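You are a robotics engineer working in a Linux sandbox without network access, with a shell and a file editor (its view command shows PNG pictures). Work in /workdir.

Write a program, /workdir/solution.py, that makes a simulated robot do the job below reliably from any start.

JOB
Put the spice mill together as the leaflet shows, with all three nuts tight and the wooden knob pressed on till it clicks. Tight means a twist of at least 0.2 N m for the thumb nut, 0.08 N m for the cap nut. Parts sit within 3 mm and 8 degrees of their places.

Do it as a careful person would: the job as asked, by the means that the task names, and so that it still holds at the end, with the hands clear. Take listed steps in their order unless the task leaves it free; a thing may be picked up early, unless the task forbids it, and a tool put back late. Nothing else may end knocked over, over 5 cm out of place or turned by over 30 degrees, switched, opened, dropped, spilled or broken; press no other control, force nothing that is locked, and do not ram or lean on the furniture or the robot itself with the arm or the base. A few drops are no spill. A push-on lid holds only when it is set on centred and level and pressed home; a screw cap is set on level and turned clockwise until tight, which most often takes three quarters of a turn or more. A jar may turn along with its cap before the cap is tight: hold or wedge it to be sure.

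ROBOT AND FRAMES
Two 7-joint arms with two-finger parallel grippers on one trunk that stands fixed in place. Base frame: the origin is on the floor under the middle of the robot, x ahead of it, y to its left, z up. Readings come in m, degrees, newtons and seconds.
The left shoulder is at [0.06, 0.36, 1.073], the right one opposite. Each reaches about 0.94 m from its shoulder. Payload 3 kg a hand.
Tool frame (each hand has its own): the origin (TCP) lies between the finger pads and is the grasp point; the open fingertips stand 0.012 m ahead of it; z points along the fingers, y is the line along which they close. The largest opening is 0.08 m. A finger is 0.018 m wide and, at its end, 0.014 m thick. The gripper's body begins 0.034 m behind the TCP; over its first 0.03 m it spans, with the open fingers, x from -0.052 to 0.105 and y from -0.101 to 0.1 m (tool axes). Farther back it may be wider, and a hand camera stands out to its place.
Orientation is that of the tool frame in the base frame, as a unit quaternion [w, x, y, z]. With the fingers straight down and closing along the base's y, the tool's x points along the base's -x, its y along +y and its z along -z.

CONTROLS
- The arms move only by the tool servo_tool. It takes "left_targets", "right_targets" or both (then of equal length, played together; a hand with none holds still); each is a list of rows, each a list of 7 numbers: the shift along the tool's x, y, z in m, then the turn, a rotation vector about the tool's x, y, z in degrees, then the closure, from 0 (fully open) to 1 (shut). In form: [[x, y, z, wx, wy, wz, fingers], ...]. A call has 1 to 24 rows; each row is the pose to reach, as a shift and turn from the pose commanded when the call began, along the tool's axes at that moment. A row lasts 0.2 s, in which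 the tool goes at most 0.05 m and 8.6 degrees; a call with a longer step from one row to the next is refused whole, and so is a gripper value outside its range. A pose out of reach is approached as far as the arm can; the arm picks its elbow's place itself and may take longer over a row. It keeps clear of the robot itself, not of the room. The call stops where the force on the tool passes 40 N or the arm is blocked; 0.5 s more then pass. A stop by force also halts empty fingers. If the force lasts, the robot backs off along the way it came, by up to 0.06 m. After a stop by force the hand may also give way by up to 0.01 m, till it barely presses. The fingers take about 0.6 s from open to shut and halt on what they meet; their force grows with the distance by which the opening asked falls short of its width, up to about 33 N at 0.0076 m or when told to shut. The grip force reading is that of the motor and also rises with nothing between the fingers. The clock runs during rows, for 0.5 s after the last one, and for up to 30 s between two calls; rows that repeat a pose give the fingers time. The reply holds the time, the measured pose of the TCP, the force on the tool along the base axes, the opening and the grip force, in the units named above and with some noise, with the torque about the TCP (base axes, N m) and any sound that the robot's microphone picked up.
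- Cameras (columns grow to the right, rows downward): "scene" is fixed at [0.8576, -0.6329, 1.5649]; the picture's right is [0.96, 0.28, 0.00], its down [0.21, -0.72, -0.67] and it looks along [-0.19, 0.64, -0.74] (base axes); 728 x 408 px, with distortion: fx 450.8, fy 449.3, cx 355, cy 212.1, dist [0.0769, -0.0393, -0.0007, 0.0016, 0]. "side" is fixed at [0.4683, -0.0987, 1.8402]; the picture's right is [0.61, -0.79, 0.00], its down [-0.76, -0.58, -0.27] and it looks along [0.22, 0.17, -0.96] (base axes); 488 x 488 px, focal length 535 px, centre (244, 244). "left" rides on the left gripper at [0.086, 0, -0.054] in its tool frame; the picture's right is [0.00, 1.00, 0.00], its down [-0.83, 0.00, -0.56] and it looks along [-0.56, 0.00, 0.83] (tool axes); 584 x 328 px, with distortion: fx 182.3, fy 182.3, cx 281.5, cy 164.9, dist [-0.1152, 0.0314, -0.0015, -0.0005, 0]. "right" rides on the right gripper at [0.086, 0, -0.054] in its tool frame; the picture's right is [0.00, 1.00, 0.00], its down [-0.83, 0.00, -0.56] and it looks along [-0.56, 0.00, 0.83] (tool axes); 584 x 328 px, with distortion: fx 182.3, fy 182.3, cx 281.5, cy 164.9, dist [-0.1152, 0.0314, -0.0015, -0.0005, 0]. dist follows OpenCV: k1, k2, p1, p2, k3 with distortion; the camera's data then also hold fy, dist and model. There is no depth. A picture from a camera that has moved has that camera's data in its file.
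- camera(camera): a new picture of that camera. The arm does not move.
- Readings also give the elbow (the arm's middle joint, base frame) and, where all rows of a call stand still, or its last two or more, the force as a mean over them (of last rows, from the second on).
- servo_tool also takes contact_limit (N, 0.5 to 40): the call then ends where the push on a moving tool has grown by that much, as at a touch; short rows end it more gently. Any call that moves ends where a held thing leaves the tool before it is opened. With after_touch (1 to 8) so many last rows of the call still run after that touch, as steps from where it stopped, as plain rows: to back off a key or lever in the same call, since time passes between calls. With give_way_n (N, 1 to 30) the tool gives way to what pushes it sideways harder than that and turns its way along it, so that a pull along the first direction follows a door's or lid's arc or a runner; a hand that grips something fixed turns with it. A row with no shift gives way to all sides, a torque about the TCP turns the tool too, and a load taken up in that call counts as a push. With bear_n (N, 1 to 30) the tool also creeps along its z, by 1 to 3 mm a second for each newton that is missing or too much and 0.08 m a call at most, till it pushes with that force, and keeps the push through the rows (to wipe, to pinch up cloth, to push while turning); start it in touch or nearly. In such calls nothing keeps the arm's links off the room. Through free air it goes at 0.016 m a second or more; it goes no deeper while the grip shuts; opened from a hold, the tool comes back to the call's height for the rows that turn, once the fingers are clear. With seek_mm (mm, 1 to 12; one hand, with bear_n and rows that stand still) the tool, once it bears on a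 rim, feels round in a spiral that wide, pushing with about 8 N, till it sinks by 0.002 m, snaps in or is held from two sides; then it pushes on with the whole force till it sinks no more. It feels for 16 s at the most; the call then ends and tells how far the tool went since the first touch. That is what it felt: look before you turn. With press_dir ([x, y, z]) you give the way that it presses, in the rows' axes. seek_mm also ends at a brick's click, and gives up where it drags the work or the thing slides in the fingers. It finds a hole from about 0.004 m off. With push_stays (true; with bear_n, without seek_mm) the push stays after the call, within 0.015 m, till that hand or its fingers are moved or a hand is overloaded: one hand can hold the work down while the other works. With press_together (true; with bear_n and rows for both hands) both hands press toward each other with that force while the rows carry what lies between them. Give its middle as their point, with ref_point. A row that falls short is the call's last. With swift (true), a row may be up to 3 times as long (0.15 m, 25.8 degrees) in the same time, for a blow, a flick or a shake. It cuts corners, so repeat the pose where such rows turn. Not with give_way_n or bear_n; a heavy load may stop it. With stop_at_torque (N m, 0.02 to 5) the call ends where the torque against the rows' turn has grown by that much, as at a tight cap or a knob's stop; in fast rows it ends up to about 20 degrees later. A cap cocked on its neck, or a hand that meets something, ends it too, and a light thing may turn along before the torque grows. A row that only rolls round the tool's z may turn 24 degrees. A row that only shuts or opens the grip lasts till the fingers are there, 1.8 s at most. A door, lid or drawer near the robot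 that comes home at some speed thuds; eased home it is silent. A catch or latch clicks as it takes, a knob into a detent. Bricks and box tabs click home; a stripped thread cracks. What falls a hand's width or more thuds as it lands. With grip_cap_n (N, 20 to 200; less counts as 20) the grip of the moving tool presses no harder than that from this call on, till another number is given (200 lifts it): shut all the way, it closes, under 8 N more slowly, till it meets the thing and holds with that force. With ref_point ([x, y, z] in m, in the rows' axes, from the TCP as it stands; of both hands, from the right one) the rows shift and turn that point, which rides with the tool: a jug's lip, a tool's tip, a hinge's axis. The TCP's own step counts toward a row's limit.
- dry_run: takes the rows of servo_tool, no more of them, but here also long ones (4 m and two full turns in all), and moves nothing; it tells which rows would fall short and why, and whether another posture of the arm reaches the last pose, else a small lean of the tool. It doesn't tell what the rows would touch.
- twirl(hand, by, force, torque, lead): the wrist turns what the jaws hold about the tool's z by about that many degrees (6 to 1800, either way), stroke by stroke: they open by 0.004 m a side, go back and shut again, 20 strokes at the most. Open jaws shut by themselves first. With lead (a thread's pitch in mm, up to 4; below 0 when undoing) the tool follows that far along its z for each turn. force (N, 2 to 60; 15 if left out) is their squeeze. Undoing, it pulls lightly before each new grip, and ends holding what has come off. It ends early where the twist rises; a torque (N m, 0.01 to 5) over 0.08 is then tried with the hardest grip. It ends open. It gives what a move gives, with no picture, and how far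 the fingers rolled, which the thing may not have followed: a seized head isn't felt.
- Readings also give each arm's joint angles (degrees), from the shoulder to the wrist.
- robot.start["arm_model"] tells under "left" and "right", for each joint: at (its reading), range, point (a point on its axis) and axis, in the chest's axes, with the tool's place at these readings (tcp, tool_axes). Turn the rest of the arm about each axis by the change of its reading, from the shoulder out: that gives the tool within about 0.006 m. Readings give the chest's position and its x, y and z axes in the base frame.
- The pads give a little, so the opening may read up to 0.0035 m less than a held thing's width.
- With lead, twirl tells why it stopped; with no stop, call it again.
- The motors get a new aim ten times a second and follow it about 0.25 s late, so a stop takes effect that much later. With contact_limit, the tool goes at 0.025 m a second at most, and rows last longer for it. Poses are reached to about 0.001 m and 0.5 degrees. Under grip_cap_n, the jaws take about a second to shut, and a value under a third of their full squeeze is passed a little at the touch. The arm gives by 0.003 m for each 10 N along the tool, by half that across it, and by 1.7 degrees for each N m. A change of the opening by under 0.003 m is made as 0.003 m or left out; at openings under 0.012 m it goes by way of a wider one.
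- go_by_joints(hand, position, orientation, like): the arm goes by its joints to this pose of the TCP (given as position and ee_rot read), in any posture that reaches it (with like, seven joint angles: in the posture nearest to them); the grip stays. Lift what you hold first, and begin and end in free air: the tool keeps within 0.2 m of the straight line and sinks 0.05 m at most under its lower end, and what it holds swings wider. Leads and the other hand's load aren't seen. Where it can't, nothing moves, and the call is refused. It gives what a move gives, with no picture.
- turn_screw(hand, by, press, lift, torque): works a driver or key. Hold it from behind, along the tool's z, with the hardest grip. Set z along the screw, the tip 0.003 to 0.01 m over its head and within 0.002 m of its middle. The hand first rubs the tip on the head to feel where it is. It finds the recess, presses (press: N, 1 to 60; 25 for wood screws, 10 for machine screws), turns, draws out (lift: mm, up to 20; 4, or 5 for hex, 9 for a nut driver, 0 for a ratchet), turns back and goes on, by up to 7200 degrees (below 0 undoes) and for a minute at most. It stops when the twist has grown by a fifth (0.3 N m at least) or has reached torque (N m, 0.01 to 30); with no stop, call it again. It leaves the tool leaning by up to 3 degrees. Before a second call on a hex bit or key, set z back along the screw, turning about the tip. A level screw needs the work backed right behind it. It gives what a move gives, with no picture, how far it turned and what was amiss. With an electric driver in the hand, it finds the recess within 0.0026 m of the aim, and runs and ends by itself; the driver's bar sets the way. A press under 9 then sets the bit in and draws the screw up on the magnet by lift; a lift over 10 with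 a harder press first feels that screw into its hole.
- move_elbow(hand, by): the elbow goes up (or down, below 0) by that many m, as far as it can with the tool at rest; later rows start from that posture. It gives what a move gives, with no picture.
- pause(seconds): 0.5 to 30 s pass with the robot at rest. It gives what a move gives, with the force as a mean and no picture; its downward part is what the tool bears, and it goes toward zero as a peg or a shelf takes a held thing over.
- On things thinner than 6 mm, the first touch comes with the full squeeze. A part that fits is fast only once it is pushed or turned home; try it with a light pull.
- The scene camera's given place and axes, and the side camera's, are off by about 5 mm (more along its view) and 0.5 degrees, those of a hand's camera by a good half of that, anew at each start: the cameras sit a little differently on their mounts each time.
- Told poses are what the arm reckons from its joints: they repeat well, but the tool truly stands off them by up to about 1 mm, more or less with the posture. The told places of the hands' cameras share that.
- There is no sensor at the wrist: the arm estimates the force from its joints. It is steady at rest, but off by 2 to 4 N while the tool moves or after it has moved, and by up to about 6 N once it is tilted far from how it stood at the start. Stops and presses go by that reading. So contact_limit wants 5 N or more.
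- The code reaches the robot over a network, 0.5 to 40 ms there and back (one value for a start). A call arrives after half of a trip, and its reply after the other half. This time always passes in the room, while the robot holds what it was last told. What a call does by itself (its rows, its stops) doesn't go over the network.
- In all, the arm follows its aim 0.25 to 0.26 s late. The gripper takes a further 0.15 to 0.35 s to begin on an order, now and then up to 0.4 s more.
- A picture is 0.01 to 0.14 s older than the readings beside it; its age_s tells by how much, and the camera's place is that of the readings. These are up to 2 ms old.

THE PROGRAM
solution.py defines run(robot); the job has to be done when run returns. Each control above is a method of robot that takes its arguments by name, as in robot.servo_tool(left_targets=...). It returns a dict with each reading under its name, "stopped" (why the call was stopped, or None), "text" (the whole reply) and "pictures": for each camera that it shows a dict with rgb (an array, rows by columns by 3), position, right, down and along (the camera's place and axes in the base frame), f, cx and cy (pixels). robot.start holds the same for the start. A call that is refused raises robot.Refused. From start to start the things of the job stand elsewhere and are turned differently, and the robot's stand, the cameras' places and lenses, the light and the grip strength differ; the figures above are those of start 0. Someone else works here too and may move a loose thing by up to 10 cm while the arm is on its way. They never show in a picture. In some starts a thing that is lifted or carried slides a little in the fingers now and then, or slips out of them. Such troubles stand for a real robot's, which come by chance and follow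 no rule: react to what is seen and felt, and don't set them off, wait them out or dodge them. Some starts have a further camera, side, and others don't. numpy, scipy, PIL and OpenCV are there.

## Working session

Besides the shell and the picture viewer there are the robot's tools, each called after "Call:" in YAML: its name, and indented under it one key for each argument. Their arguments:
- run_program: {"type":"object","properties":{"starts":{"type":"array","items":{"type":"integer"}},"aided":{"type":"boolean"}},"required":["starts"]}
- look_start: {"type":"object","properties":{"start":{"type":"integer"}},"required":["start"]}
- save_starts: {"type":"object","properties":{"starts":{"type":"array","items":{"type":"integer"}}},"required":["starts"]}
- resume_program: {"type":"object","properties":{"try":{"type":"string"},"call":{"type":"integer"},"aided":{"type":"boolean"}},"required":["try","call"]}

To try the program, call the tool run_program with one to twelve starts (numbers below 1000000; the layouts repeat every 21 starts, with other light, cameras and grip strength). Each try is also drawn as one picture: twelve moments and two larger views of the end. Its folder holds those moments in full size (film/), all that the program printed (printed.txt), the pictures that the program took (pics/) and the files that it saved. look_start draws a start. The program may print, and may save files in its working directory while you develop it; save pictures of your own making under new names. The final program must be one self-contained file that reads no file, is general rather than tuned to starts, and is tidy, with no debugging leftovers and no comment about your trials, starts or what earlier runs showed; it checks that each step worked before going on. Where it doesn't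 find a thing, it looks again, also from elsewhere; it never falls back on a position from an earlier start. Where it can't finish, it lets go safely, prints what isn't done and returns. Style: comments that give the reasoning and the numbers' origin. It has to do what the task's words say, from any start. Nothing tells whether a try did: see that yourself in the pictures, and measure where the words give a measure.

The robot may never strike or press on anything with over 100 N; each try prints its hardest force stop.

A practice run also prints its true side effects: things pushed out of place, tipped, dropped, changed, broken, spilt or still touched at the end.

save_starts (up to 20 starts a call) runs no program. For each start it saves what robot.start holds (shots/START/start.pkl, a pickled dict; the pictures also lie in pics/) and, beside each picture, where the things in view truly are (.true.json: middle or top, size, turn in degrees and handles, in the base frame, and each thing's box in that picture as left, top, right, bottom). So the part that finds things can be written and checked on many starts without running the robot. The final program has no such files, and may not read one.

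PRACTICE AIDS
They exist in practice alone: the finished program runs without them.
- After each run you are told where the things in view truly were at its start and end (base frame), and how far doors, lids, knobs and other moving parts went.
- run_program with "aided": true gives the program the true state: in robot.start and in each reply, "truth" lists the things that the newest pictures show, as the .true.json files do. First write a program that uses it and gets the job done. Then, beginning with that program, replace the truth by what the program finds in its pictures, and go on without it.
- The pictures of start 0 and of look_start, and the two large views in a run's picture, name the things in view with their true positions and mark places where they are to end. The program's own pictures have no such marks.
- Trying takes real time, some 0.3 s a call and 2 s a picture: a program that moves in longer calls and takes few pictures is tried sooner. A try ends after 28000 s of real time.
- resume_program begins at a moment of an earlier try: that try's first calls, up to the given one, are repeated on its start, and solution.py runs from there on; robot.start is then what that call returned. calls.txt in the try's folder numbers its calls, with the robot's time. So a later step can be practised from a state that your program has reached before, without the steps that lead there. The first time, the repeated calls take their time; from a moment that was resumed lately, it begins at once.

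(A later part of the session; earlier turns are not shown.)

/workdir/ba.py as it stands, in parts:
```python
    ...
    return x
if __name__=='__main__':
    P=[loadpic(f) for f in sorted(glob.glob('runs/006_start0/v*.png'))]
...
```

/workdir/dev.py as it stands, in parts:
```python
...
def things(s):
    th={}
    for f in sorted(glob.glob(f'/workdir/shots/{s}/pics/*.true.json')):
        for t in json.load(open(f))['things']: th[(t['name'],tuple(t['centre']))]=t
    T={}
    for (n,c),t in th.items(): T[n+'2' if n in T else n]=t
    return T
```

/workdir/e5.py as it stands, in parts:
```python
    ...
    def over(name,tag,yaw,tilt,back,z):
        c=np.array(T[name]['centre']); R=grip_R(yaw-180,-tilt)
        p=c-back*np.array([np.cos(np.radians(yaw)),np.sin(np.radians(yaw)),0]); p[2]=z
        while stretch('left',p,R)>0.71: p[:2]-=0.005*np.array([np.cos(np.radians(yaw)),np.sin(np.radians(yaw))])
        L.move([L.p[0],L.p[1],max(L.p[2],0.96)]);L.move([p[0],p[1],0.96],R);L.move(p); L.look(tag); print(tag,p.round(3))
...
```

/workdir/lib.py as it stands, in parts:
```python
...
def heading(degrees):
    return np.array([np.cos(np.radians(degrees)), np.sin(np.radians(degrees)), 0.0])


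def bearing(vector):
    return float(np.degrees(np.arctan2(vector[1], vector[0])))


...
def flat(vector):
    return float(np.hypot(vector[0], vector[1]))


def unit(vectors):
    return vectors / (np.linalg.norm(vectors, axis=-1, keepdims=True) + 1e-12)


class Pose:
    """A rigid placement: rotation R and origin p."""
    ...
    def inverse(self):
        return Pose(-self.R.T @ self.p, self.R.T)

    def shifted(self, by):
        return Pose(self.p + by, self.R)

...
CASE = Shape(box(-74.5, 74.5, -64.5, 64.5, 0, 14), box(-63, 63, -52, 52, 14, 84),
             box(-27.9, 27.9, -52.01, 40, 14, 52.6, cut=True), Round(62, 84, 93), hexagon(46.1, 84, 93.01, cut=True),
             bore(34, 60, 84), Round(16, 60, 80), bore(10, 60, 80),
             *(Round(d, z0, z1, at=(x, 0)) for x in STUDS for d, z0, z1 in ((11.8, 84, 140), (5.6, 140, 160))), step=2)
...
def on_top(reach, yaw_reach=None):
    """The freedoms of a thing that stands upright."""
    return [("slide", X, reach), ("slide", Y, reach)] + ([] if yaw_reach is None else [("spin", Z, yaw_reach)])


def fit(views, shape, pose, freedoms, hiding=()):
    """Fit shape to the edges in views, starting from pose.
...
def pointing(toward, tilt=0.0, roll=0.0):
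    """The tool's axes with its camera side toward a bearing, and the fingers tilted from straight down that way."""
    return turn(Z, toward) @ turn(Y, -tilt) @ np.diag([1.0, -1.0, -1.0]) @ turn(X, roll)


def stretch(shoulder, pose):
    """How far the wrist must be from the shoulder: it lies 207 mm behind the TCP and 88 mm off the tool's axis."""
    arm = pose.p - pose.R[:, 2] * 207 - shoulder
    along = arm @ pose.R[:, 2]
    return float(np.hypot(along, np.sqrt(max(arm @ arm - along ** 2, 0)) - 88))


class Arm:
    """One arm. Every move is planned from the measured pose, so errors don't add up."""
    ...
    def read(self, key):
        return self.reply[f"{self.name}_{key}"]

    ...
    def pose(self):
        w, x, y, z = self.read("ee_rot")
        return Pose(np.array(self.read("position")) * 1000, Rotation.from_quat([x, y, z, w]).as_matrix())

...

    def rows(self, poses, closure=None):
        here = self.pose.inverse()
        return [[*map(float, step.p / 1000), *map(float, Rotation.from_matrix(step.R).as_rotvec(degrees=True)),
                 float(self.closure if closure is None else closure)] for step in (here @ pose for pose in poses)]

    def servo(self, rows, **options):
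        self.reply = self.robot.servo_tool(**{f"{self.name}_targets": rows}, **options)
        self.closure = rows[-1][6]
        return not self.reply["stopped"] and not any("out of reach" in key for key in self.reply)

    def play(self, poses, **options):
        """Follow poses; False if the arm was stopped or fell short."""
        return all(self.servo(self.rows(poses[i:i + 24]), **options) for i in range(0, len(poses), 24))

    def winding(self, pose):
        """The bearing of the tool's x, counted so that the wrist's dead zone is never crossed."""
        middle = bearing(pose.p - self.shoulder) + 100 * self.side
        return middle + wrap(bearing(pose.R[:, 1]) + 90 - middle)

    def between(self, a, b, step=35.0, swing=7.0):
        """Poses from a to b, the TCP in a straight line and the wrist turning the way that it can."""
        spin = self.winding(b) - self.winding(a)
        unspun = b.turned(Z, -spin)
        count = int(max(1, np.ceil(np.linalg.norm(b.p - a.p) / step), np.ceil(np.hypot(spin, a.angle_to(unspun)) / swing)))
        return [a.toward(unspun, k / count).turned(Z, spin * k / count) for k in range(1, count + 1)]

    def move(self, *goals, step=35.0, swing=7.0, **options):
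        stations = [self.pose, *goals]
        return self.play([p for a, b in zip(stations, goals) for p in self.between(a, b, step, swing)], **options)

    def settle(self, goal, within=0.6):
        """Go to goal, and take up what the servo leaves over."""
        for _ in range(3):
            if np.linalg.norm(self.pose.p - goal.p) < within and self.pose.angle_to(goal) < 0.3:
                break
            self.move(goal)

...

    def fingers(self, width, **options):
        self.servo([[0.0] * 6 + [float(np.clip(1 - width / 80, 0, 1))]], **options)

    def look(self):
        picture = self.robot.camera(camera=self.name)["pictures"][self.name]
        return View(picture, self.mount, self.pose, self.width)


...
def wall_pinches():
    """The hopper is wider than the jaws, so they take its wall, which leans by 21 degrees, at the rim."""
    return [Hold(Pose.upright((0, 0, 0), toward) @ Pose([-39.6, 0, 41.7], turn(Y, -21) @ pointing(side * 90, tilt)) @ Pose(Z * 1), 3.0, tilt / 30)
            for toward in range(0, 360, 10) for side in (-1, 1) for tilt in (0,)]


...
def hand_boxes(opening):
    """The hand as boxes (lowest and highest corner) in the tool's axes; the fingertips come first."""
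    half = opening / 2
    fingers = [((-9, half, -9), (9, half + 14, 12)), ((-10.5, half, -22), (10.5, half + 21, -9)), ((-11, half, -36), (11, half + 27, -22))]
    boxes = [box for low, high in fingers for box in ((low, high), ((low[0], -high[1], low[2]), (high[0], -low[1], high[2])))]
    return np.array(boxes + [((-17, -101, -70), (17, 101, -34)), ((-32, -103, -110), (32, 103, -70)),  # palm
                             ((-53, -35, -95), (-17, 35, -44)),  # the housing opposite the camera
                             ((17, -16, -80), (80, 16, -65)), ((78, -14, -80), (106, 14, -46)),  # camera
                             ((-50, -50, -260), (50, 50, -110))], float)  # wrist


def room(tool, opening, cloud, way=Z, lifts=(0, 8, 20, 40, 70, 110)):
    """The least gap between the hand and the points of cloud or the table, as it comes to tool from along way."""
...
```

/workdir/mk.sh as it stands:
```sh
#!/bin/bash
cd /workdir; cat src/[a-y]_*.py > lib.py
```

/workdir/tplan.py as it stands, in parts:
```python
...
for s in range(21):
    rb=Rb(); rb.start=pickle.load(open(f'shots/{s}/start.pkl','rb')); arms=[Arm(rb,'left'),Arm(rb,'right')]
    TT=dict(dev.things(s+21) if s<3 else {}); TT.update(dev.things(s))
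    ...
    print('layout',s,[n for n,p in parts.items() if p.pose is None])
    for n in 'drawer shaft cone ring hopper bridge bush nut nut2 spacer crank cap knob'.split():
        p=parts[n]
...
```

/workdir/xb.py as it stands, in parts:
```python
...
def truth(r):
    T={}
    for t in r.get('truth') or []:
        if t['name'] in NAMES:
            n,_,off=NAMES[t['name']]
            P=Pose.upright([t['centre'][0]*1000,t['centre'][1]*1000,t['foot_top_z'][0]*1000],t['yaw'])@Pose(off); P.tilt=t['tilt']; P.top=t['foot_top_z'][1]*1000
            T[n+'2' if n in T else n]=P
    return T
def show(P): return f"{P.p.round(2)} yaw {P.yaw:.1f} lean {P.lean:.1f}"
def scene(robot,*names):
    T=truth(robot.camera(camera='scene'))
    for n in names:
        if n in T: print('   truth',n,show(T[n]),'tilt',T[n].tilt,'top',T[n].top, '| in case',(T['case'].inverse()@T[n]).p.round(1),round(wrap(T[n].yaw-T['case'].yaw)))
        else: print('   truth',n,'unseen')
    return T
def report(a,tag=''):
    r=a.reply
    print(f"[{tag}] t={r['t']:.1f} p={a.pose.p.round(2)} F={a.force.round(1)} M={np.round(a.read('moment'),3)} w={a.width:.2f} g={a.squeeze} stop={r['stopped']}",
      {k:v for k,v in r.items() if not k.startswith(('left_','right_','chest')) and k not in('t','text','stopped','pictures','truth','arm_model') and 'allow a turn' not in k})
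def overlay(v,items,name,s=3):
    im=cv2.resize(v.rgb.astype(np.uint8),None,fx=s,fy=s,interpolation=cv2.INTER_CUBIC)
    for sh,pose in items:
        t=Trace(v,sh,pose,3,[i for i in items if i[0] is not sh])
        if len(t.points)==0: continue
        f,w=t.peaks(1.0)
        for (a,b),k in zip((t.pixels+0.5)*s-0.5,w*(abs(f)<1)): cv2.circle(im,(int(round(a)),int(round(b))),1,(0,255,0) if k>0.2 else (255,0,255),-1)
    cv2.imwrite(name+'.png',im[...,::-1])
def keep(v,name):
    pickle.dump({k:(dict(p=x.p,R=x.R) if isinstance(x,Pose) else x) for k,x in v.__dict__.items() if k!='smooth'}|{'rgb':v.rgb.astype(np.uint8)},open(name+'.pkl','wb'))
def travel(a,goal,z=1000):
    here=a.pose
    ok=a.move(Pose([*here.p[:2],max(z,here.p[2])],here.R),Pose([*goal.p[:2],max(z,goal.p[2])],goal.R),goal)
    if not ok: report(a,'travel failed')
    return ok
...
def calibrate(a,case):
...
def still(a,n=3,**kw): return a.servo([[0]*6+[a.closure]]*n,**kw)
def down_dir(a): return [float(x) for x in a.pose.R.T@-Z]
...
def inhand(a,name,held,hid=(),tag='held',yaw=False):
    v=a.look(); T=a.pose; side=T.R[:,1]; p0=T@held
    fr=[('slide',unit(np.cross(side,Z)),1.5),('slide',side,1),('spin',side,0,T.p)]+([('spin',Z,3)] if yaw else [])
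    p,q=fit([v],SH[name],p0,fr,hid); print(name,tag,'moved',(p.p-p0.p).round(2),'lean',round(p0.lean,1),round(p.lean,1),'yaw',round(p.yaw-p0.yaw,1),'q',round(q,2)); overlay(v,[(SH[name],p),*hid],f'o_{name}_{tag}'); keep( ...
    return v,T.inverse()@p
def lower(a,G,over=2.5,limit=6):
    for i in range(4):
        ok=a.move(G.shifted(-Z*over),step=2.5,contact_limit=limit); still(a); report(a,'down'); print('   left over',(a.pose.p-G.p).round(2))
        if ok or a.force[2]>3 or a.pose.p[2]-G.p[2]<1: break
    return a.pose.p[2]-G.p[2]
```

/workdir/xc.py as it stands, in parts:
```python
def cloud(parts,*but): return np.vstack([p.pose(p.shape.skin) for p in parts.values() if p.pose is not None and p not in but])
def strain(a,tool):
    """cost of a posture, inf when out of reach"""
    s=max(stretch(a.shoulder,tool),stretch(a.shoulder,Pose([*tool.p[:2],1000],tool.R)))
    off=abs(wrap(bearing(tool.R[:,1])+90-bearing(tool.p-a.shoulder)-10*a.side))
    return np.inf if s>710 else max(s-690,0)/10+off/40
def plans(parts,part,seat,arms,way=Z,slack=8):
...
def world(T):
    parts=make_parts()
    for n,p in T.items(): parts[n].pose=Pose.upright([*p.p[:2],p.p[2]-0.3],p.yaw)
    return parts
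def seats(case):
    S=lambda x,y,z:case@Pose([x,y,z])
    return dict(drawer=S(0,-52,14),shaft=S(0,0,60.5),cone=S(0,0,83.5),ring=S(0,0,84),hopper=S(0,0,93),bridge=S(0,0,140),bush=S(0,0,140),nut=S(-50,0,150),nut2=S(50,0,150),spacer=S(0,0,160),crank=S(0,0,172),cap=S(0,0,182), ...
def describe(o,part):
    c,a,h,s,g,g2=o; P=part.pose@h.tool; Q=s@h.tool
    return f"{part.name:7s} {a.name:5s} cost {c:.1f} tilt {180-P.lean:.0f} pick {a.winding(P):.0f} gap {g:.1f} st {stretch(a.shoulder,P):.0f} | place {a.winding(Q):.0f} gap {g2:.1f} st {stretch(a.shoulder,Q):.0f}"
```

```bash
cd /workdir; python3 - <<'E'
s=open('src/e_plan.py').read()
s=s.replace('''    fingers = [((-9, half, -9), (9, half + 14, 12)), ((-10.5, half, -22), (10.5, half + 21, -9)), ((-11, half, -36), (11, half + 27, -22))]
''','''    fingers = [((-x, half, z0), (x, half + y, z1)) for x, y, z0, z1 in ((9, 14, -9, 12), (9.5, 17.5, -14, -9), (10, 21.5, -19, -14), (11, 26, -36, -19))]
''')
s=s.replace('''@ Pose(Z * 1), 3.0, tilt / 30)
            for toward in range(0, 360, 10) for side in (-1, 1) for tilt in (0,)]''','''@ Pose(Z * 0), 3.0, tilt / 30)
            for toward in range(0, 360, 10) for side in (-1, 1) for tilt in (38,)]''')
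s=s.replace("Pose([-39.6, 0, 41.7],","Pose([-38.5, 0, 38.9],")
open('src/e_plan.py','w').write(s)
E
./mk.sh
cat > tplan2.py <<'E'
exec(open('lib.py').read()+open('xb.py').read()+open('xc.py').read())
import dev,time,sys
class Rb: pass
ORDER='drawer shaft cone ring hopper bridge bush nut nut2 spacer crank cap knob'.split()
def setup(s,n):
    rb=Rb(); rb.start=pickle.load(open(f'shots/{s}/start.pkl','rb')); arms=[Arm(rb,'left'),Arm(rb,'right')]
    TT=dict(dev.things(s+21) if s<3 else {}); TT.update(dev.things(s))
    parts=world(truth({'truth':list(TT.values())})); S=seats(parts['case'].pose)
    for m in ORDER[:ORDER.index(n)]: parts[m].pose=S[m]
    return arms,parts,S
if __name__=='__main__':
  for s,n in ((2,'nut'),(14,'cap'),(13,'cone')):
    arms,parts,S=setup(s,n); p=parts[n]; C=cloud(parts,p); print(s,n,show(p.pose),show(S[n]))
    for a in arms:
        g=[(round(room(p.pose@h.tool,h.width+16,C),1),round(a.winding(p.pose@h.tool)),round(180-h.tool.lean)) for h in p.holds if strain(a,p.pose@h.tool)<np.inf]
        print(' pick',a.name,sorted(g)[::-1][:10])
        g=[(round(room(S[n]@h.tool,h.width+5,C),1),round(a.winding(S[n]@h.tool)),round(180-h.tool.lean)) for h in p.holds if strain(a,S[n]@h.tool)<np.inf]
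        print(' place',a.name,sorted(g)[::-1][:10])
  for n in('ring','hopper'):
    for s in range(21):
        arms,parts,S=setup(s,n); o=plans(parts,parts[n],S[n],arms); print(s,describe(o[0],parts[n]) if o else n+' NONE',len(o))
E
python3 tplan2.py
```

```text
2 nut [ 711.  -240.   739.7] yaw -96.0 lean 0.0 [805.92 130.94 889.7 ] yaw -116.0 lean 0.0
 pick left []
 place left [(4.6, 64, 15), (4.4, 74, 15), (4.4, 54, 15), (4.2, 254, 15), (4.1, -16, 15), (4.1, -26, 15), (4.1, -36, 15), (4.1, -66, 15), (4.1, -76, 15), (3.8, 14, 15)]
 pick right [(23.9, 84, 15), (23.9, 74, 15), (23.9, 64, 15), (23.9, -16, 15), (23.9, -26, 15), (23.9, -36, 15), (23.9, -46, 15), (23.9, -56, 15), (23.9, -66, 15), (23.9, -76, 15)]
 place right [(0.0, 64, 45), (0.0, 54, 45), (0.0, 44, 45), (0.0, 44, 35), (0.0, 34, 45), (0.0, 34, 35), (0.0, 24, 45), (0.0, 24, 35), (0.0, 14, 45), (0.0, 14, 35)]
14 cap [ 932.  -226.   739.7] yaw -60.0 lean 0.0 [737.   49.  921.7] yaw -94.0 lean 0.0
 pick left []
 place left [(5.8, 216, 15), (5.7, 46, 15), (5.6, 226, 15), (5.6, 6, 15), (5.6, -104, 15), (5.5, 106, 15), (5.5, 36, 15), (5.4, 96, 15), (5.3, 246, 15), (5.3, 16, 15)]
 pick right []
 place right [(5.7, 46, 15), (5.6, 6, 15), (5.5, 106, 15), (5.5, 36, 15), (5.4, 96, 15), (5.3, 16, 15), (5.3, -44, 15), (5.2, 56, 15), (5.2, 26, 15), (5.2, -4, 15)]
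13 cone [815.  323.  739.7] yaw -103.0 lean 0.0 [792.   60.  823.2] yaw -117.0 lean 0.0
 pick left [(1.8, 52, 42), (0.6, 47, 42), (0.6, 42, 42), (0.0, 277, 42), (0.0, 272, 42), (0.0, 267, 42), (0.0, 262, 42), (0.0, 92, 42), (0.0, 87, 42), (0.0, 82, 42)]
 place left [(2.2, -27, 42), (2.1, -17, 42), (2.1, -22, 42), (2.1, -32, 42), (2.1, -37, 42), (1.2, -12, 42), (0.8, -42, 42), (0.0, 258, 42), (0.0, 253, 42), (0.0, 63, 42)]
 pick right []
 place right [(2.2, -27, 42), (2.1, -17, 42), (2.1, -22, 42), (2.1, -32, 42), (1.2, -12, 42), (0.0, 93, 42), (0.0, 88, 42), (0.0, 83, 42), (0.0, 78, 42), (0.0, 73, 42)]
0 ring    left  cost 4.4 tilt 42 pick -8 gap 22.9 st 469 | place -12 gap 2.1 st 562 5
1 ring    left  cost 4.6 tilt 42 pick -5 gap 22.9 st 475 | place -3 gap 2.1 st 569 5
2 ring    left  cost 4.3 tilt 42 pick 8 gap 22.9 st 402 | place -26 gap 2.1 st 579 6
3 ring    left  cost 4.4 tilt 42 pick 25 gap 22.9 st 411 | place -15 gap 2.1 st 548 6
4 ring    left  cost 5.0 tilt 42 pick 26 gap 22.9 st 425 | place 13 gap 2.1 st 608 6
5 ring    left  cost 5.3 tilt 42 pick 24 gap 22.9 st 470 | place 28 gap 2.1 st 600 6
6 ring    left  cost 4.6 tilt 42 pick -2 gap 22.9 st 489 | place 0 gap 2.1 st 576 5
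7 ring    left  cost 4.5 tilt 42 pick 0 gap 22.9 st 470 | place 2 gap 2.1 st 601 4
8 ring    left  cost 4.5 tilt 42 pick 29 gap 22.9 st 441 | place -8 gap 2.1 st 556 6
9 ring    right cost 4.6 tilt 42 pick 22 gap 22.9 st 689 | place 12 gap 2.1 st 625 8
10 ring    left  cost 4.8 tilt 42 pick 22 gap 22.9 st 410 | place 13 gap 2.1 st 608 6
11 ring    left  cost 4.3 tilt 42 pick 12 gap 22.9 st 554 | place -11 gap 2.1 st 610 4
12 ring    left  cost 4.5 tilt 42 pick 2 gap 22.9 st 470 | place 9 gap 2.1 st 562 4
13 ring    left  cost 4.8 tilt 42 pick 32 gap 22.9 st 457 | place -27 gap 2.1 st 595 3
14 ring    left  cost 4.4 tilt 42 pick 2 gap 22.9 st 479 | place -4 gap 2.1 st 555 5
15 ring    left  cost 5.2 tilt 42 pick 4 gap 22.9 st 464 | place 35 gap 2.1 st 623 5
16 ring    left  cost 5.4 tilt 42 pick 26 gap 22.9 st 466 | place 30 gap 2.1 st 633 6
17 ring    left  cost 4.1 tilt 42 pick 19 gap 22.9 st 530 | place -14 gap 2.1 st 589 4
18 ring    left  cost 4.3 tilt 42 pick 25 gap 22.9 st 503 | place -6 gap 2.1 st 593 4
19 ring    left  cost 5.5 tilt 42 pick 27 gap 22.9 st 478 | place 30 gap 2.1 st 628 6
20 ring    left  cost 4.6 tilt 42 pick -12 gap 22.9 st 424 | place -10 gap 2.1 st 572 6
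0 hopper  left  cost 3.1 tilt 43 pick 14 gap 17.6 st 676 | place 28 gap 5.2 st 539 126
1 hopper  left  cost 3.3 tilt 43 pick 12 gap 17.6 st 675 | place 37 gap 5.2 st 547 133
2 hopper  left  cost 2.7 tilt 43 pick 16 gap 17.6 st 613 | place 14 gap 5.2 st 559 203
3 hopper  left  cost 3.1 tilt 43 pick 11 gap 17.6 st 611 | place 25 gap 5.2 st 525 238
4 hopper  left  cost 2.6 tilt 43 pick -4 gap 17.6 st 679 | place -17 gap 4.8 st 611 122
5 hopper  left  cost 3.0 tilt 43 pick 8 gap 17.6 st 685 | place -62 gap 5.6 st 649 132
6 hopper  left  cost 3.2 tilt 43 pick -9 gap 8.5 st 668 | place -30 gap 4.8 st 570 133
7 hopper  left  cost 2.9 tilt 43 pick 11 gap 17.6 st 632 | place -28 gap 4.8 st 596 231
8 hopper  left  cost 3.0 tilt 43 pick 9 gap 14.5 st 666 | place -38 gap 4.8 st 546 182
9 hopper  left  cost 3.5 tilt 43 pick -33 gap 9.2 st 621 | place -18 gap 4.8 st 576 190
10 hopper  left  cost 3.4 tilt 43 pick -30 gap 16.3 st 607 | place -17 gap 4.8 st 611 187
11 hopper  left  cost 3.2 tilt 43 pick 12 gap 17.6 st 659 | place 29 gap 5.2 st 587 140
12 hopper  left  cost 3.5 tilt 43 pick -27 gap 14.0 st 591 | place -21 gap 4.8 st 562 235
13 hopper  left  cost 2.8 tilt 43 pick 12 gap 17.6 st 549 | place 13 gap 5.2 st 576 287
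14 hopper  left  cost 2.9 tilt 43 pick 6 gap 17.6 st 683 | place -34 gap 4.8 st 549 168
15 hopper  left  cost 2.8 tilt 43 pick -8 gap 17.6 st 687 | place -15 gap 4.8 st 596 150
16 hopper  left  cost 3.0 tilt 43 pick 28 gap 8.2 st 678 | place -20 gap 4.8 st 607 187
17 hopper  left  cost 3.0 tilt 43 pick 11 gap 17.6 st 658 | place 26 gap 5.2 st 567 161
18 hopper  left  cost 3.3 tilt 43 pick 16 gap 17.6 st 686 | place 34 gap 5.2 st 570 126
19 hopper  left  cost 3.4 tilt 43 pick 26 gap 17.6 st 687 | place -60 gap 5.6 st 679 98
20 hopper  left  cost 3.3 tilt 43 pick 21 gap 17.6 st 690 | place 30 gap 5.2 st 549 119
```

```bash
cd /workdir; cat > x6.py <<'E'
def run(robot):
    L,R=Arm(robot,'left'),Arm(robot,'right')
    def dry(a,p,tw,tilt):
        A=a.pose; w0=180*a.side; n=6
        poses=[Pose(A.p+(np.array([p[0],p[1],1000])-A.p)*k/n,pointing(w0+(tw-w0)*k/n,tilt*k/n)) for k in range(1,n+1)]; poses.append(Pose(p,poses[-1].R))
        r=robot.dry_run(**{a.name+'_targets':a.rows(poses)})
        return {k:v for k,v in r.items() if k not in('text','pictures','t','stopped')}
    print(dry(L,[780,100,900],0,35)); print(dry(L,[780,100,900],-100,35)); print(dry(L,[980,100,900],0,35))
    for p in([770,100,897],[650,100,757]):
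      for tilt in(0,15,25,35,45):
        s=''
        for tw in(-110,-100,-90,-80,-70,-60,-50,-40,240,250,260,270,280,290):
            r=dry(L,p,tw,tilt); bad=any('fall short' in k for k in r)
            s+=f' {tw}:'+('x' if bad else 'OK')+('*' if stretch(L.shoulder,Pose(p,pointing(tw,tilt)))>712 else '')
        print(p,tilt,s)
    for d in(870,875,880,885,890,895):
        p=R.shoulder+heading(8)*d; p[2]=758; r=dry(R,p,8,45); print(d,round(stretch(R.shoulder,Pose(p,pointing(8,45))),1),[v for k,v in r.items() if 'fall short' in k])
E
cat lib.py xb.py xc.py x6.py > solution.py
```

```text
(no output)
```

Call:
run_program:
  starts: [0]
  aided: true

```text
start 0: the program ran to its end; ended at 0 s after 149 calls; force stops 0; side effects: none; picture: runs/013_start0/film.png
truly, at the start (base frame, m): mill case middle [0.765, 0.087, 0.82], turned -102.0 degrees; spice drawer middle [0.656, 0.23, 0.761], turned -90.0 degrees; mill shaft middle [0.779, 0.236, 0.813], turned -80.0 degrees; cone burr middle [0.688, 0.297, 0.752], turned -55.0 degrees; ring burr middle [0.688, 0.372, 0.75], turned -98.0 degrees; brass hopper middle [0.918, 0.339, 0.761], turned -116.0 degrees; iron bridge middle [0.839, -0.101, 0.745], turned -103.0 degrees; bronze bush middle [0.666, -0.091, 0.75], turned -62.0 degrees; spacer ring middle [0.76, -0.121, 0.746], turned -114.0 degrees; crank arm middle [0.63, -0.004, 0.753], turned -90.0 degrees; thumb nut middle [0.715, -0.176, 0.748], turned -83.0 degrees; thumb nut middle [0.772, -0.304, 0.748], turned -67.0 degrees; cap nut middle [0.745, -0.24, 0.751], turned -75.0 degrees; wooden knob middle [0.597, -0.163, 0.757], turned -93.0 degrees; shaft holder middle [0.779, 0.236, 0.753], turned -80.0 degrees
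truly, at the end (base frame, m): mill case middle [0.765, 0.087, 0.82], turned -102.0 degrees; spice drawer middle [0.656, 0.23, 0.761], turned -90.0 degrees; mill shaft middle [0.779, 0.236, 0.813], turned -80.0 degrees; cone burr middle [0.688, 0.297, 0.752], turned -55.0 degrees; ring burr middle [0.688, 0.372, 0.75], turned -98.0 degrees; brass hopper middle [0.918, 0.339, 0.761], turned -116.0 degrees; iron bridge middle [0.839, -0.101, 0.745], turned -103.0 degrees; bronze bush middle [0.666, -0.091, 0.75], turned -62.0 degrees; spacer ring middle [0.76, -0.121, 0.746], turned -114.0 degrees; crank arm middle [0.63, -0.004, 0.753], turned -90.0 degrees; thumb nut middle [0.715, -0.176, 0.748], turned -83.0 degrees; thumb nut middle [0.772, -0.304, 0.748], turned -67.0 degrees; cap nut middle [0.745, -0.24, 0.751], turned -75.0 degrees; wooden knob middle [0.597, -0.163, 0.757], turned -93.0 degrees; shaft holder middle [0.779, 0.236, 0.753], turned -80.0 degrees
 nut', 'centre': [0.772, -0.304, 0.748], 'size': [0.027, 0.027, 0.015], 'yaw': -67.0, 'tilt': 0, 'foot_top_z': [0.74, 0.755]}, {'name': 'cap nut', 'centre': [0.745, -0.24, 0.751], 'size': [0.027, 0.027, 0.021], 'yaw': -75.0, 'tilt': 0, 'foot_top_z': [0.74, 0.761]}, {'name': 'wooden knob', 'centre': [0.597, -0.163, 0.757], 'size': [0.026, 0.026, 0.034], 'yaw': -93.0, 'tilt': 0, 'foot_top_z': [0.74, 0.774]}, {'name': 'shaft holder', 'centre': [0.779, 0.236, 0.753], 'size': [0.06, 0.06, 0.026], 'yaw': -80.0, 'tilt': 0, 'foot_top_z': [0.74, 0.766]}]}
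[770, 100, 897] 0  -110:x -100:x -90:x -80:x -70:x -60:x -50:x -40:x 240:OK 250:OK 260:OK 270:OK 280:OK 290:OK
[770, 100, 897] 15  -110:x -100:x -90:x -80:x -70:x -60:x -50:x -40:x 240:OK 250:OK 260:OK 270:OK 280:OK 290:OK
[770, 100, 897] 25  -110:x -100:x -90:x -80:x -70:x -60:x -50:x -40:x 240:OK 250:OK 260:OK 270:OK 280:OK 290:OK
[770, 100, 897] 35  -110:x -100:x -90:x -80:OK -70:x -60:x -50:x -40:x 240:OK 250:OK 260:OK 270:OK 280:OK 290:OK
[770, 100, 897] 45  -110:x -100:x -90:x -80:OK -70:OK -60:x -50:x -40:x 240:OK 250:OK 260:OK 270:OK 280:OK 290:OK
[650, 100, 757] 0  -110:x -100:x -90:OK -80:x -70:x -60:x -50:x -40:x 240:OK 250:OK 260:OK 270:OK 280:OK 290:OK
[650, 100, 757] 15  -110:x -100:x -90:x -80:x -70:x -60:x -50:x -40:x 240:OK 250:OK 260:OK 270:OK 280:OK 290:OK
[650, 100, 757] 25  -110:x -100:x -90:x -80:OK -70:x -60:x -50:x -40:x 240:OK 250:OK 260:OK 270:OK 280:OK 290:OK
[650, 100, 757] 35  -110:x -100:x -90:x -80:OK -70:x -60:x -50:x -40:x 240:OK 250:OK 260:OK 270:OK 280:OK 290:OK
[650, 100, 757] 45  -110:x -100:x -90:x -80:OK -70:OK -60:x -50:x -40:x 240:OK 250:OK 260:OK 270:OK 280:OK 290:OK
870 700.5 ['row 6 (row 6: the arm is stretched; short by 0.06 m and 260.0 degrees; another posture of the arm reaches the last pose)']
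875 705.3 ['row 6 (row 6: the arm is stretched; short by 0.062 m and 262.0 degrees; another posture of the arm reaches the last pose)']
880 710.0 ['row 6 (row 6: the arm is stretched; short by 0.063 m and 265.0 degrees; another posture of the arm reaches the last pose)']
885 714.7 ['row 6 (row 6: the arm is stretched; short by 0.064 m and 268.0 degrees; another posture of the arm reaches the last pose)']
890 719.4 ['row 6, 7 (row 6: the arm is stretched; short by 0.067 m and 270.0 degrees; another posture of the arm reaches the last pose)']
895 724.2 ['row 6, 7 (row 6: the arm is stretched; short by 0.067 m and 274.0 degrees; no clear posture reaches the last pose from here)']
```

```bash
cd /workdir; python3 - <<'E'
s=open('src/d_arm.py').read()
old=s[s.index("    def rows("):s.index("    def servo(")]
new='''    def rows(self, poses):
        here, rows, last = self.pose.inverse(), [], np.zeros(3)
        for step in (here @ pose for pose in poses):
            # Past half a turn the rotation vector has to grow on, not flip over.
            spin = Rotation.from_matrix(step.R).as_rotvec(degrees=True)
            last = min(spin, spin - 360 * unit(spin), key=lambda option: np.linalg.norm(option - last))
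            rows.append([*map(float, step.p / 1000), *map(float, last), self.closure])
        return rows

'''
s=s.replace(old,new)
open('src/d_arm.py','w').write(s)
E
./mk.sh; sed -i 's/; n=6/; n=12/; s/^    print(dry(L,\[780.*$//' x6.py;  cat lib.py xb.py xc.py x6.py > solution.py
```

```text
(no output)
```

Call:
run_program:
  starts: [0]

```text
start 0: the program ran to its end; ended at 1 s after 146 calls; force stops 0; side effects: none; picture: runs/014_start0/film.png
truly, at the start (base frame, m): mill case middle [0.765, 0.087, 0.82], turned -102.0 degrees; spice drawer middle [0.656, 0.23, 0.761], turned -90.0 degrees; mill shaft middle [0.779, 0.236, 0.813], turned -80.0 degrees; cone burr middle [0.688, 0.297, 0.752], turned -55.0 degrees; ring burr middle [0.688, 0.372, 0.75], turned -98.0 degrees; brass hopper middle [0.918, 0.339, 0.761], turned -116.0 degrees; iron bridge middle [0.839, -0.101, 0.745], turned -103.0 degrees; bronze bush middle [0.666, -0.091, 0.75], turned -62.0 degrees; spacer ring middle [0.76, -0.121, 0.746], turned -114.0 degrees; crank arm middle [0.63, -0.004, 0.753], turned -90.0 degrees; thumb nut middle [0.715, -0.176, 0.748], turned -83.0 degrees; thumb nut middle [0.772, -0.304, 0.748], turned -67.0 degrees; cap nut middle [0.745, -0.24, 0.751], turned -75.0 degrees; wooden knob middle [0.597, -0.163, 0.757], turned -93.0 degrees; shaft holder middle [0.779, 0.236, 0.753], turned -80.0 degrees
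truly, at the end (base frame, m): mill case middle [0.765, 0.087, 0.82], turned -102.0 degrees; spice drawer middle [0.656, 0.23, 0.761], turned -90.0 degrees; mill shaft middle [0.779, 0.236, 0.813], turned -80.0 degrees; cone burr middle [0.688, 0.297, 0.752], turned -55.0 degrees; ring burr middle [0.688, 0.372, 0.75], turned -98.0 degrees; brass hopper middle [0.918, 0.339, 0.761], turned -116.0 degrees; iron bridge middle [0.839, -0.101, 0.745], turned -103.0 degrees; bronze bush middle [0.666, -0.091, 0.75], turned -62.0 degrees; spacer ring middle [0.76, -0.121, 0.746], turned -114.0 degrees; crank arm middle [0.63, -0.004, 0.753], turned -90.0 degrees; thumb nut middle [0.715, -0.176, 0.748], turned -83.0 degrees; thumb nut middle [0.772, -0.304, 0.748], turned -67.0 degrees; cap nut middle [0.745, -0.24, 0.751], turned -75.0 degrees; wooden knob middle [0.597, -0.163, 0.757], turned -93.0 degrees; shaft holder middle [0.779, 0.236, 0.753], turned -80.0 degrees
[770, 100, 897] 0  -110:x -100:x -90:x -80:x -70:OK -60:OK -50:OK -40:OK 240:OK 250:OK 260:OK 270:OK 280:OK 290:OK
[770, 100, 897] 15  -110:x -100:x -90:x -80:x -70:OK -60:OK -50:OK -40:OK 240:OK 250:OK 260:OK 270:OK 280:OK 290:OK
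[770, 100, 897] 25  -110:x -100:x -90:x -80:x -70:OK -60:OK -50:OK -40:OK 240:OK 250:OK 260:OK 270:OK 280:OK 290:OK
[770, 100, 897] 35  -110:x -100:x -90:x -80:x -70:OK -60:OK -50:OK -40:OK 240:OK 250:OK 260:OK 270:OK 280:OK 290:OK
[770, 100, 897] 45  -110:x -100:x -90:x -80:x -70:OK -60:OK -50:OK -40:OK 240:OK 250:OK 260:OK 270:OK 280:OK 290:OK
[650, 100, 757] 0  -110:x -100:x -90:OK -80:OK -70:OK -60:OK -50:OK -40:OK 240:OK 250:OK 260:OK 270:OK 280:OK 290:OK
[650, 100, 757] 15  -110:x -100:x -90:x -80:OK -70:OK -60:OK -50:OK -40:OK 240:OK 250:OK 260:OK 270:OK 280:OK 290:OK
[650, 100, 757] 25  -110:x -100:x -90:x -80:OK -70:OK -60:OK -50:OK -40:OK 240:OK 250:OK 260:OK 270:OK 280:OK 290:OK
[650, 100, 757] 35  -110:x -100:x -90:x -80:OK -70:OK -60:OK -50:OK -40:OK 240:OK 250:OK 260:OK 270:OK 280:OK 290:OK
[650, 100, 757] 45  -110:x -100:x -90:x -80:x -70:OK -60:OK -50:OK -40:OK 240:OK 250:OK 260:OK 270:OK 280:OK 290:OK
870 700.5 []
875 705.3 []
880 710.0 []
885 714.7 []
890 719.4 []
895 724.2 ['row 13 (row 13: the arm is stretched; short by 0.012 m and 0.0 degrees; no clear posture reaches the last pose from here)']
```

```bash
cd /workdir; python3 - <<'E'
s=open('src/d_arm.py').read()
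s=s.replace("+ 100 * self.side","+ 132 * self.side")
old=s[s.index("    def move("):s.index("    def settle(")]
new='''    def way(self, *goals, step=25.0, swing=6.0):
        """The poses that lead through goals, drawn in toward the shoulder where a turning wrist would be out of reach."""
        stations, poses = [self.pose, *goals], []
        for a, b in zip(stations, goals):
            limit = max(705, stretch(self.shoulder, a), stretch(self.shoulder, b)) + 1
            for pose in self.between(a, b, step, swing):
                while stretch(self.shoulder, pose) > limit:
                    pose = pose.shifted(-2 * heading(bearing(pose.p - self.shoulder)))
                poses.append(pose)
        return poses

    def move(self, *goals, step=25.0, **options):
        return self.play(self.way(*goals, step=step), **options)

'''
s=s.replace(old,new)
old=s[s.index("        stations = [self.pose, *goals]\n        poses = [p for a"):s.index("    def fingers(")]
new='''        poses = self.way(*goals)
        try:
            reply = self.robot.dry_run(**{f"{self.name}_targets": self.rows(poses[::-1][::len(poses) // 24 + 1][::-1])})
        except self.robot.Refused:
            return False
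        return not any("fall short" in key for key in reply)

'''
s=s.replace(old,new)
open('src/d_arm.py','w').write(s)
E
./mk.sh
sed -i 's/np.inf if s>710/np.inf if s>715/; s/-10\*a.side))/-10*a.side))/' xc.py
cat >> xc.py <<'E'
ENTRY=dict(shaft=20,cone=108,ring=30,hopper=100,bridge=52,bush=52,nut=10,nut2=10,spacer=32,crank=20,cap=10,knob=16)
def others(parts,part,near=None,r=160): return [(p.shape,p.pose) for p in parts.values() if p is not part and p.pose is not None and (near is None or flat(p.pose.p-near)<r)]
def pick(robot,parts,part,a,h):
    G=part.pose@h.tool; a.fingers(min(80,h.width+16))
    travel(a,G.shifted(Z*(45 if part.name!='shaft' else 50))); v=a.look()
    p,q=fit([v],part.shape,part.pose,on_top(3,4 if part.period else None),others(parts,part,part.pose.p,100)); print(part.name,'seen',show(p),'moved',(p.p-part.pose.p).round(1),round(q,2)); overlay(v,[(part.shape,p)],'o_'+part.name); keep(v,'v_'+part.name+'_table')
    part.pose=p; G=p@h.tool
    a.move(G.shifted(Z*25)); a.move(G,step=4,contact_limit=8); a.settle(G); report(a,'at'); print('   off',(a.pose.p-G.p).round(2))
    a.fingers(0); report(a,'shut'); held=a.pose.inverse()@p
    a.move(a.pose.shifted(Z*(25 if part.name=='shaft' else 6)),step=5); a.move(a.pose.shifted(Z*30)); return held
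def hover(robot,parts,part,a,held,seat,entry,z=1000):
    case=parts['case']; G=seat@held.inverse()
    travel(a,G.shifted(Z*(entry+4)),z); a.settle(G.shifted(Z*(entry+4)))
    v,held=inhand(a,part.name,held,[],'hover',yaw=bool(part.period))
    c2,q=fit([v],CASE,case.pose,on_top(1,0)+[('slide',Z,0)],[(part.shape,a.pose@held)]+others(parts,case,case.pose.p,90)); print('case',show(c2),(c2.p-case.pose.p).round(2),round(q,2))
    seat=c2@case.pose.inverse()@seat; now=a.pose@held; print('  lean in hand',now.lean)
    G=seat@held.inverse(); a.settle(G.shifted(Z*(entry+2))); return G
def put(robot,parts,part,a,h,G,*names):
    left=lower(a,G); T=scene(robot,part.name,*names)
    if left>2:
        still(a,3,bear_n=8,press_dir=down_dir(a),seek_mm=3); report(a,'seek'); print('   left over',(a.pose.p-G.p).round(2)); left=lower(a,G); scene(robot,part.name,*names)
    a.move(a.pose.shifted(Z*0.5)); a.fingers(h.width+5); T=scene(robot,part.name,*names)
    a.move(a.pose.shifted(Z*60),step=6,contact_limit=8); report(a,'left'); keep(a.look(),f'v_{part.name}_done'); T=scene(robot,part.name,*names)
def do(robot,parts,name,arms,seat,*names):
    part=parts[name]; o=plans(parts,part,seat,arms)[0]; print(describe(o,part)); _,a,h,s,_,_=o
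    held=pick(robot,parts,part,a,h); G=hover(robot,parts,part,a,held,s,ENTRY[name]); put(robot,parts,part,a,h,G,*names); part.pose=s
    return a
E
cat > x7.py <<'E'
def run(robot):
    L,R=Arm(robot,'left'),Arm(robot,'right'); parts=world(truth(robot.start))
    R.move(Pose([400,-450,1100],R.pose.R))
    parts['case'].pose=case=calibrate(L,parts['case'].pose); S=seats(case)
    d=parts['drawer']; into=case.R[:,1]
    o=plans(parts,d,S['drawer'].shifted(-into*14),[L],-into)[0]; print(describe(o,d)); h=o[2]
    held=pick(robot,parts,d,L,h); v,held=inhand(L,'drawer',held,yaw=True)
    G=S['drawer'].shifted(Z*1.3)@held.inverse()
    travel(L,G.shifted(-into*92+Z*0),960); L.settle(G.shifted(-into*88))
    v,held=inhand(L,'drawer',held,tag='hover',yaw=True); scene(robot,'drawer')
    G=S['drawer'].shifted(Z*1.3)@held.inverse(); L.settle(G.shifted(-into*87))
    L.move(G.shifted(-into*14),step=4,contact_limit=7); report(L,'in'); scene(robot,'drawer')
    L.move(L.pose.shifted(-Z*1)); L.fingers(70); L.move(L.pose.shifted(-into*45+Z*0)); scene(robot,'drawer'); L.look()
    L.fingers(36)
    P=Pose(S['drawer']([0,-8.5,38])-into*14.85,pointing(bearing(into),45)); L.move(P.shifted(-into*25)); L.move(P.shifted(into*3),step=2,contact_limit=8); report(L,'push'); print((L.pose.p-P.p)@into); still(L); report(L,'push')
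    L.move(P.shifted(-into*30)); scene(robot,'drawer'); keep(L.look(),'v_drawer_done'); d.pose=S['drawer']
    for n in('shaft','cone','ring','hopper'):
        seat=S[n]
        if n=='cone': seat=Pose(seat.p,parts['shaft'].pose.R)
        do(robot,parts,n,[L],seat,*(['shaft'] if n=='cone' else []))
E
cat lib.py xb.py xc.py x7.py > solution.py
```

```text
(no output)
```

Call:
run_program:
  starts: [0]
  aided: true

```text
start 0: the program ran to its end; ended at 227 s after 163 calls; force stops 0; side effects: none; picture: runs/015_start0/film.png
truly, at the start (base frame, m): mill case middle [0.765, 0.087, 0.82], turned -102.0 degrees; spice drawer middle [0.656, 0.23, 0.761], turned -90.0 degrees; mill shaft middle [0.779, 0.236, 0.813], turned -80.0 degrees; cone burr middle [0.688, 0.297, 0.752], turned -55.0 degrees; ring burr middle [0.688, 0.372, 0.75], turned -98.0 degrees; brass hopper middle [0.918, 0.339, 0.761], turned -116.0 degrees; iron bridge middle [0.839, -0.101, 0.745], turned -103.0 degrees; bronze bush middle [0.666, -0.091, 0.75], turned -62.0 degrees; spacer ring middle [0.76, -0.121, 0.746], turned -114.0 degrees; crank arm middle [0.63, -0.004, 0.753], turned -90.0 degrees; thumb nut middle [0.715, -0.176, 0.748], turned -83.0 degrees; thumb nut middle [0.772, -0.304, 0.748], turned -67.0 degrees; cap nut middle [0.745, -0.24, 0.751], turned -75.0 degrees; wooden knob middle [0.597, -0.163, 0.757], turned -93.0 degrees; shaft holder middle [0.779, 0.236, 0.753], turned -80.0 degrees
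truly, at the end (base frame, m): mill case middle [0.765, 0.087, 0.82], turned -102.0 degrees; spice drawer middle [0.634, 0.229, 0.761], turned -95.0 degrees; mill shaft middle [0.765, 0.087, 0.866], turned -103.0 degrees; cone burr middle [0.765, 0.087, 0.836], turned -40.0 degrees; ring burr middle [0.764, 0.087, 0.834], turned -102.0 degrees; brass hopper middle [0.764, 0.086, 0.858], turned -98.0 degrees; iron bridge middle [0.839, -0.101, 0.745], turned -103.0 degrees; bronze bush middle [0.666, -0.091, 0.75], turned -62.0 degrees; spacer ring middle [0.76, -0.121, 0.746], turned -114.0 degrees; crank arm middle [0.63, -0.004, 0.753], turned -90.0 degrees; thumb nut middle [0.715, -0.176, 0.748], turned -83.0 degrees; thumb nut middle [0.772, -0.304, 0.748], turned -67.0 degrees; cap nut middle [0.745, -0.24, 0.751], turned -75.0 degrees; wooden knob middle [0.597, -0.163, 0.757], turned -93.0 degrees; shaft holder middle [0.779, 0.236, 0.753], turned -80.0 degrees; mill leaflet middle [1.01, -0.021, 0.873], turned -84.0 degrees
3] w=49.70 g=0.1 stop=None {}
   truth ring [765.  86. 824.] yaw -102.0 lean 0.0 tilt 0 top 845.0 | in case [ 1.   0.2 84. ] 0
hopper  left  cost 3.1 tilt 43 pick 14 gap 17.6 st 676 | place 28 gap 5.2 st 539
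hopper seen [918.25 338.92 739.7 ] yaw -116.0 lean 0.0 moved [ 0.3 -0.1  0. ] 0.89
[at] t=166.9 p=[909.  376.5 778.1] F=[ 2.2 -0.1  0.7] M=[-0.07  0.53 -0.33] w=18.50 g=0.1 stop=None {}
   off [ 0.06  0.22 -0.5 ]
[shut] t=168.0 p=[909.1 376.2 778.6] F=[ 1.4 -0.6  0.3] M=[-0.02  0.31 -0.35] w=4.70 g=32.3 stop=None {}
hopper hover moved [ 0.86  0.73 -0.12] lean 0.3 1.1 yaw -0.3 q 0.6
case [765.08  87.17 739.3 ] yaw -102.0 lean 0.0 [0.43 0.49 0.27] 0.94
  lean in hand 1.1467039668685226
[down] t=188.6 p=[745.2 120.3 875.2] F=[0.9 0.4 1. ] M=[ 0.13  0.52 -0.43] w=4.70 g=32.7 stop=None {}
   left over [-0.47  0.26  3.91]
[down] t=190.9 p=[745.1 120.3 875.2] F=[0.5 0.2 1. ] M=[ 0.13  0.47 -0.49] w=4.70 g=32.5 stop=None {}
   left over [-0.57  0.26  3.91]
[down] t=193.2 p=[745.1 120.2 875.3] F=[ 0.6 -1.2  1.2] M=[ 0.25  0.5  -0.34] w=4.70 g=32.6 stop=None {}
   left over [-0.57  0.16  4.01]
[down] t=195.4 p=[745.3 120.2 875.3] F=[-0.1 -1.6  1.2] M=[ 0.24  0.42 -0.26] w=4.70 g=33.1 stop=None {}
   left over [-0.37  0.16  4.01]
   truth hopper [764.  88. 836.] yaw -100.0 lean 0.0 tilt 1 top 881.0 | in case [-0.8 -1.2 96. ] 2
[seek] t=212.6 p=[744.6 121.1 873.7] F=[-1.2 -2.2  7.1] M=[-0.06 -0.1  -0.14] w=4.70 g=33.7 stop=None {'the left tool went since the first touch': [-0.0008, 0.0009, -0.0013]}
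   left over [-1.07  1.06  2.41]
[down] t=214.8 p=[744.3 119.6 874.4] F=[ 1.  -2.2  1.7] M=[-0.04  0.22 -0.33] w=4.70 g=33.1 stop=None {}
   left over [-1.37 -0.44  3.11]
[down] t=217.2 p=[745.1 119.9 874.5] F=[ 0.3 -1.5  0.1] M=[-0.06  0.23 -0.38] w=4.50 g=33.2 stop=None {}
   left over [-0.57 -0.14  3.21]
[down] t=219.4 p=[744.1 119.6 874.5] F=[ 1.1 -0.5  0. ] M=[-0.02  0.34 -0.42] w=4.50 g=32.9 stop=None {}
   left over [-1.57 -0.44  3.21]
[down] t=221.6 p=[744.3 119.5 874.7] F=[-0.4 -1.1 -0.2] M=[ 0.05  0.17 -0.4 ] w=4.50 g=32.7 stop=None {}
   left over [-1.37 -0.54  3.41]
   truth hopper [763.  88. 836.] yaw -99.0 lean 0.0 tilt 2 top 881.0 | in case [-0.6 -2.2 96. ] 3
   truth hopper [764.  88. 837.] yaw -99.0 lean 0.0 tilt 0 top 879.0 | in case [-0.8 -1.2 97. ] 3
[left] t=226.5 p=[744.  119.7 934.4] F=[ 0.  -1.7 -0.2] M=[ 0.08  0.25 -0.32] w=7.00 g=0.0 stop=None {}
   truth hopper [764.  86. 837.] yaw -98.0 lean 0.0 tilt 0 top 879.0 | in case [ 1.2 -0.8 97. ] 4
```

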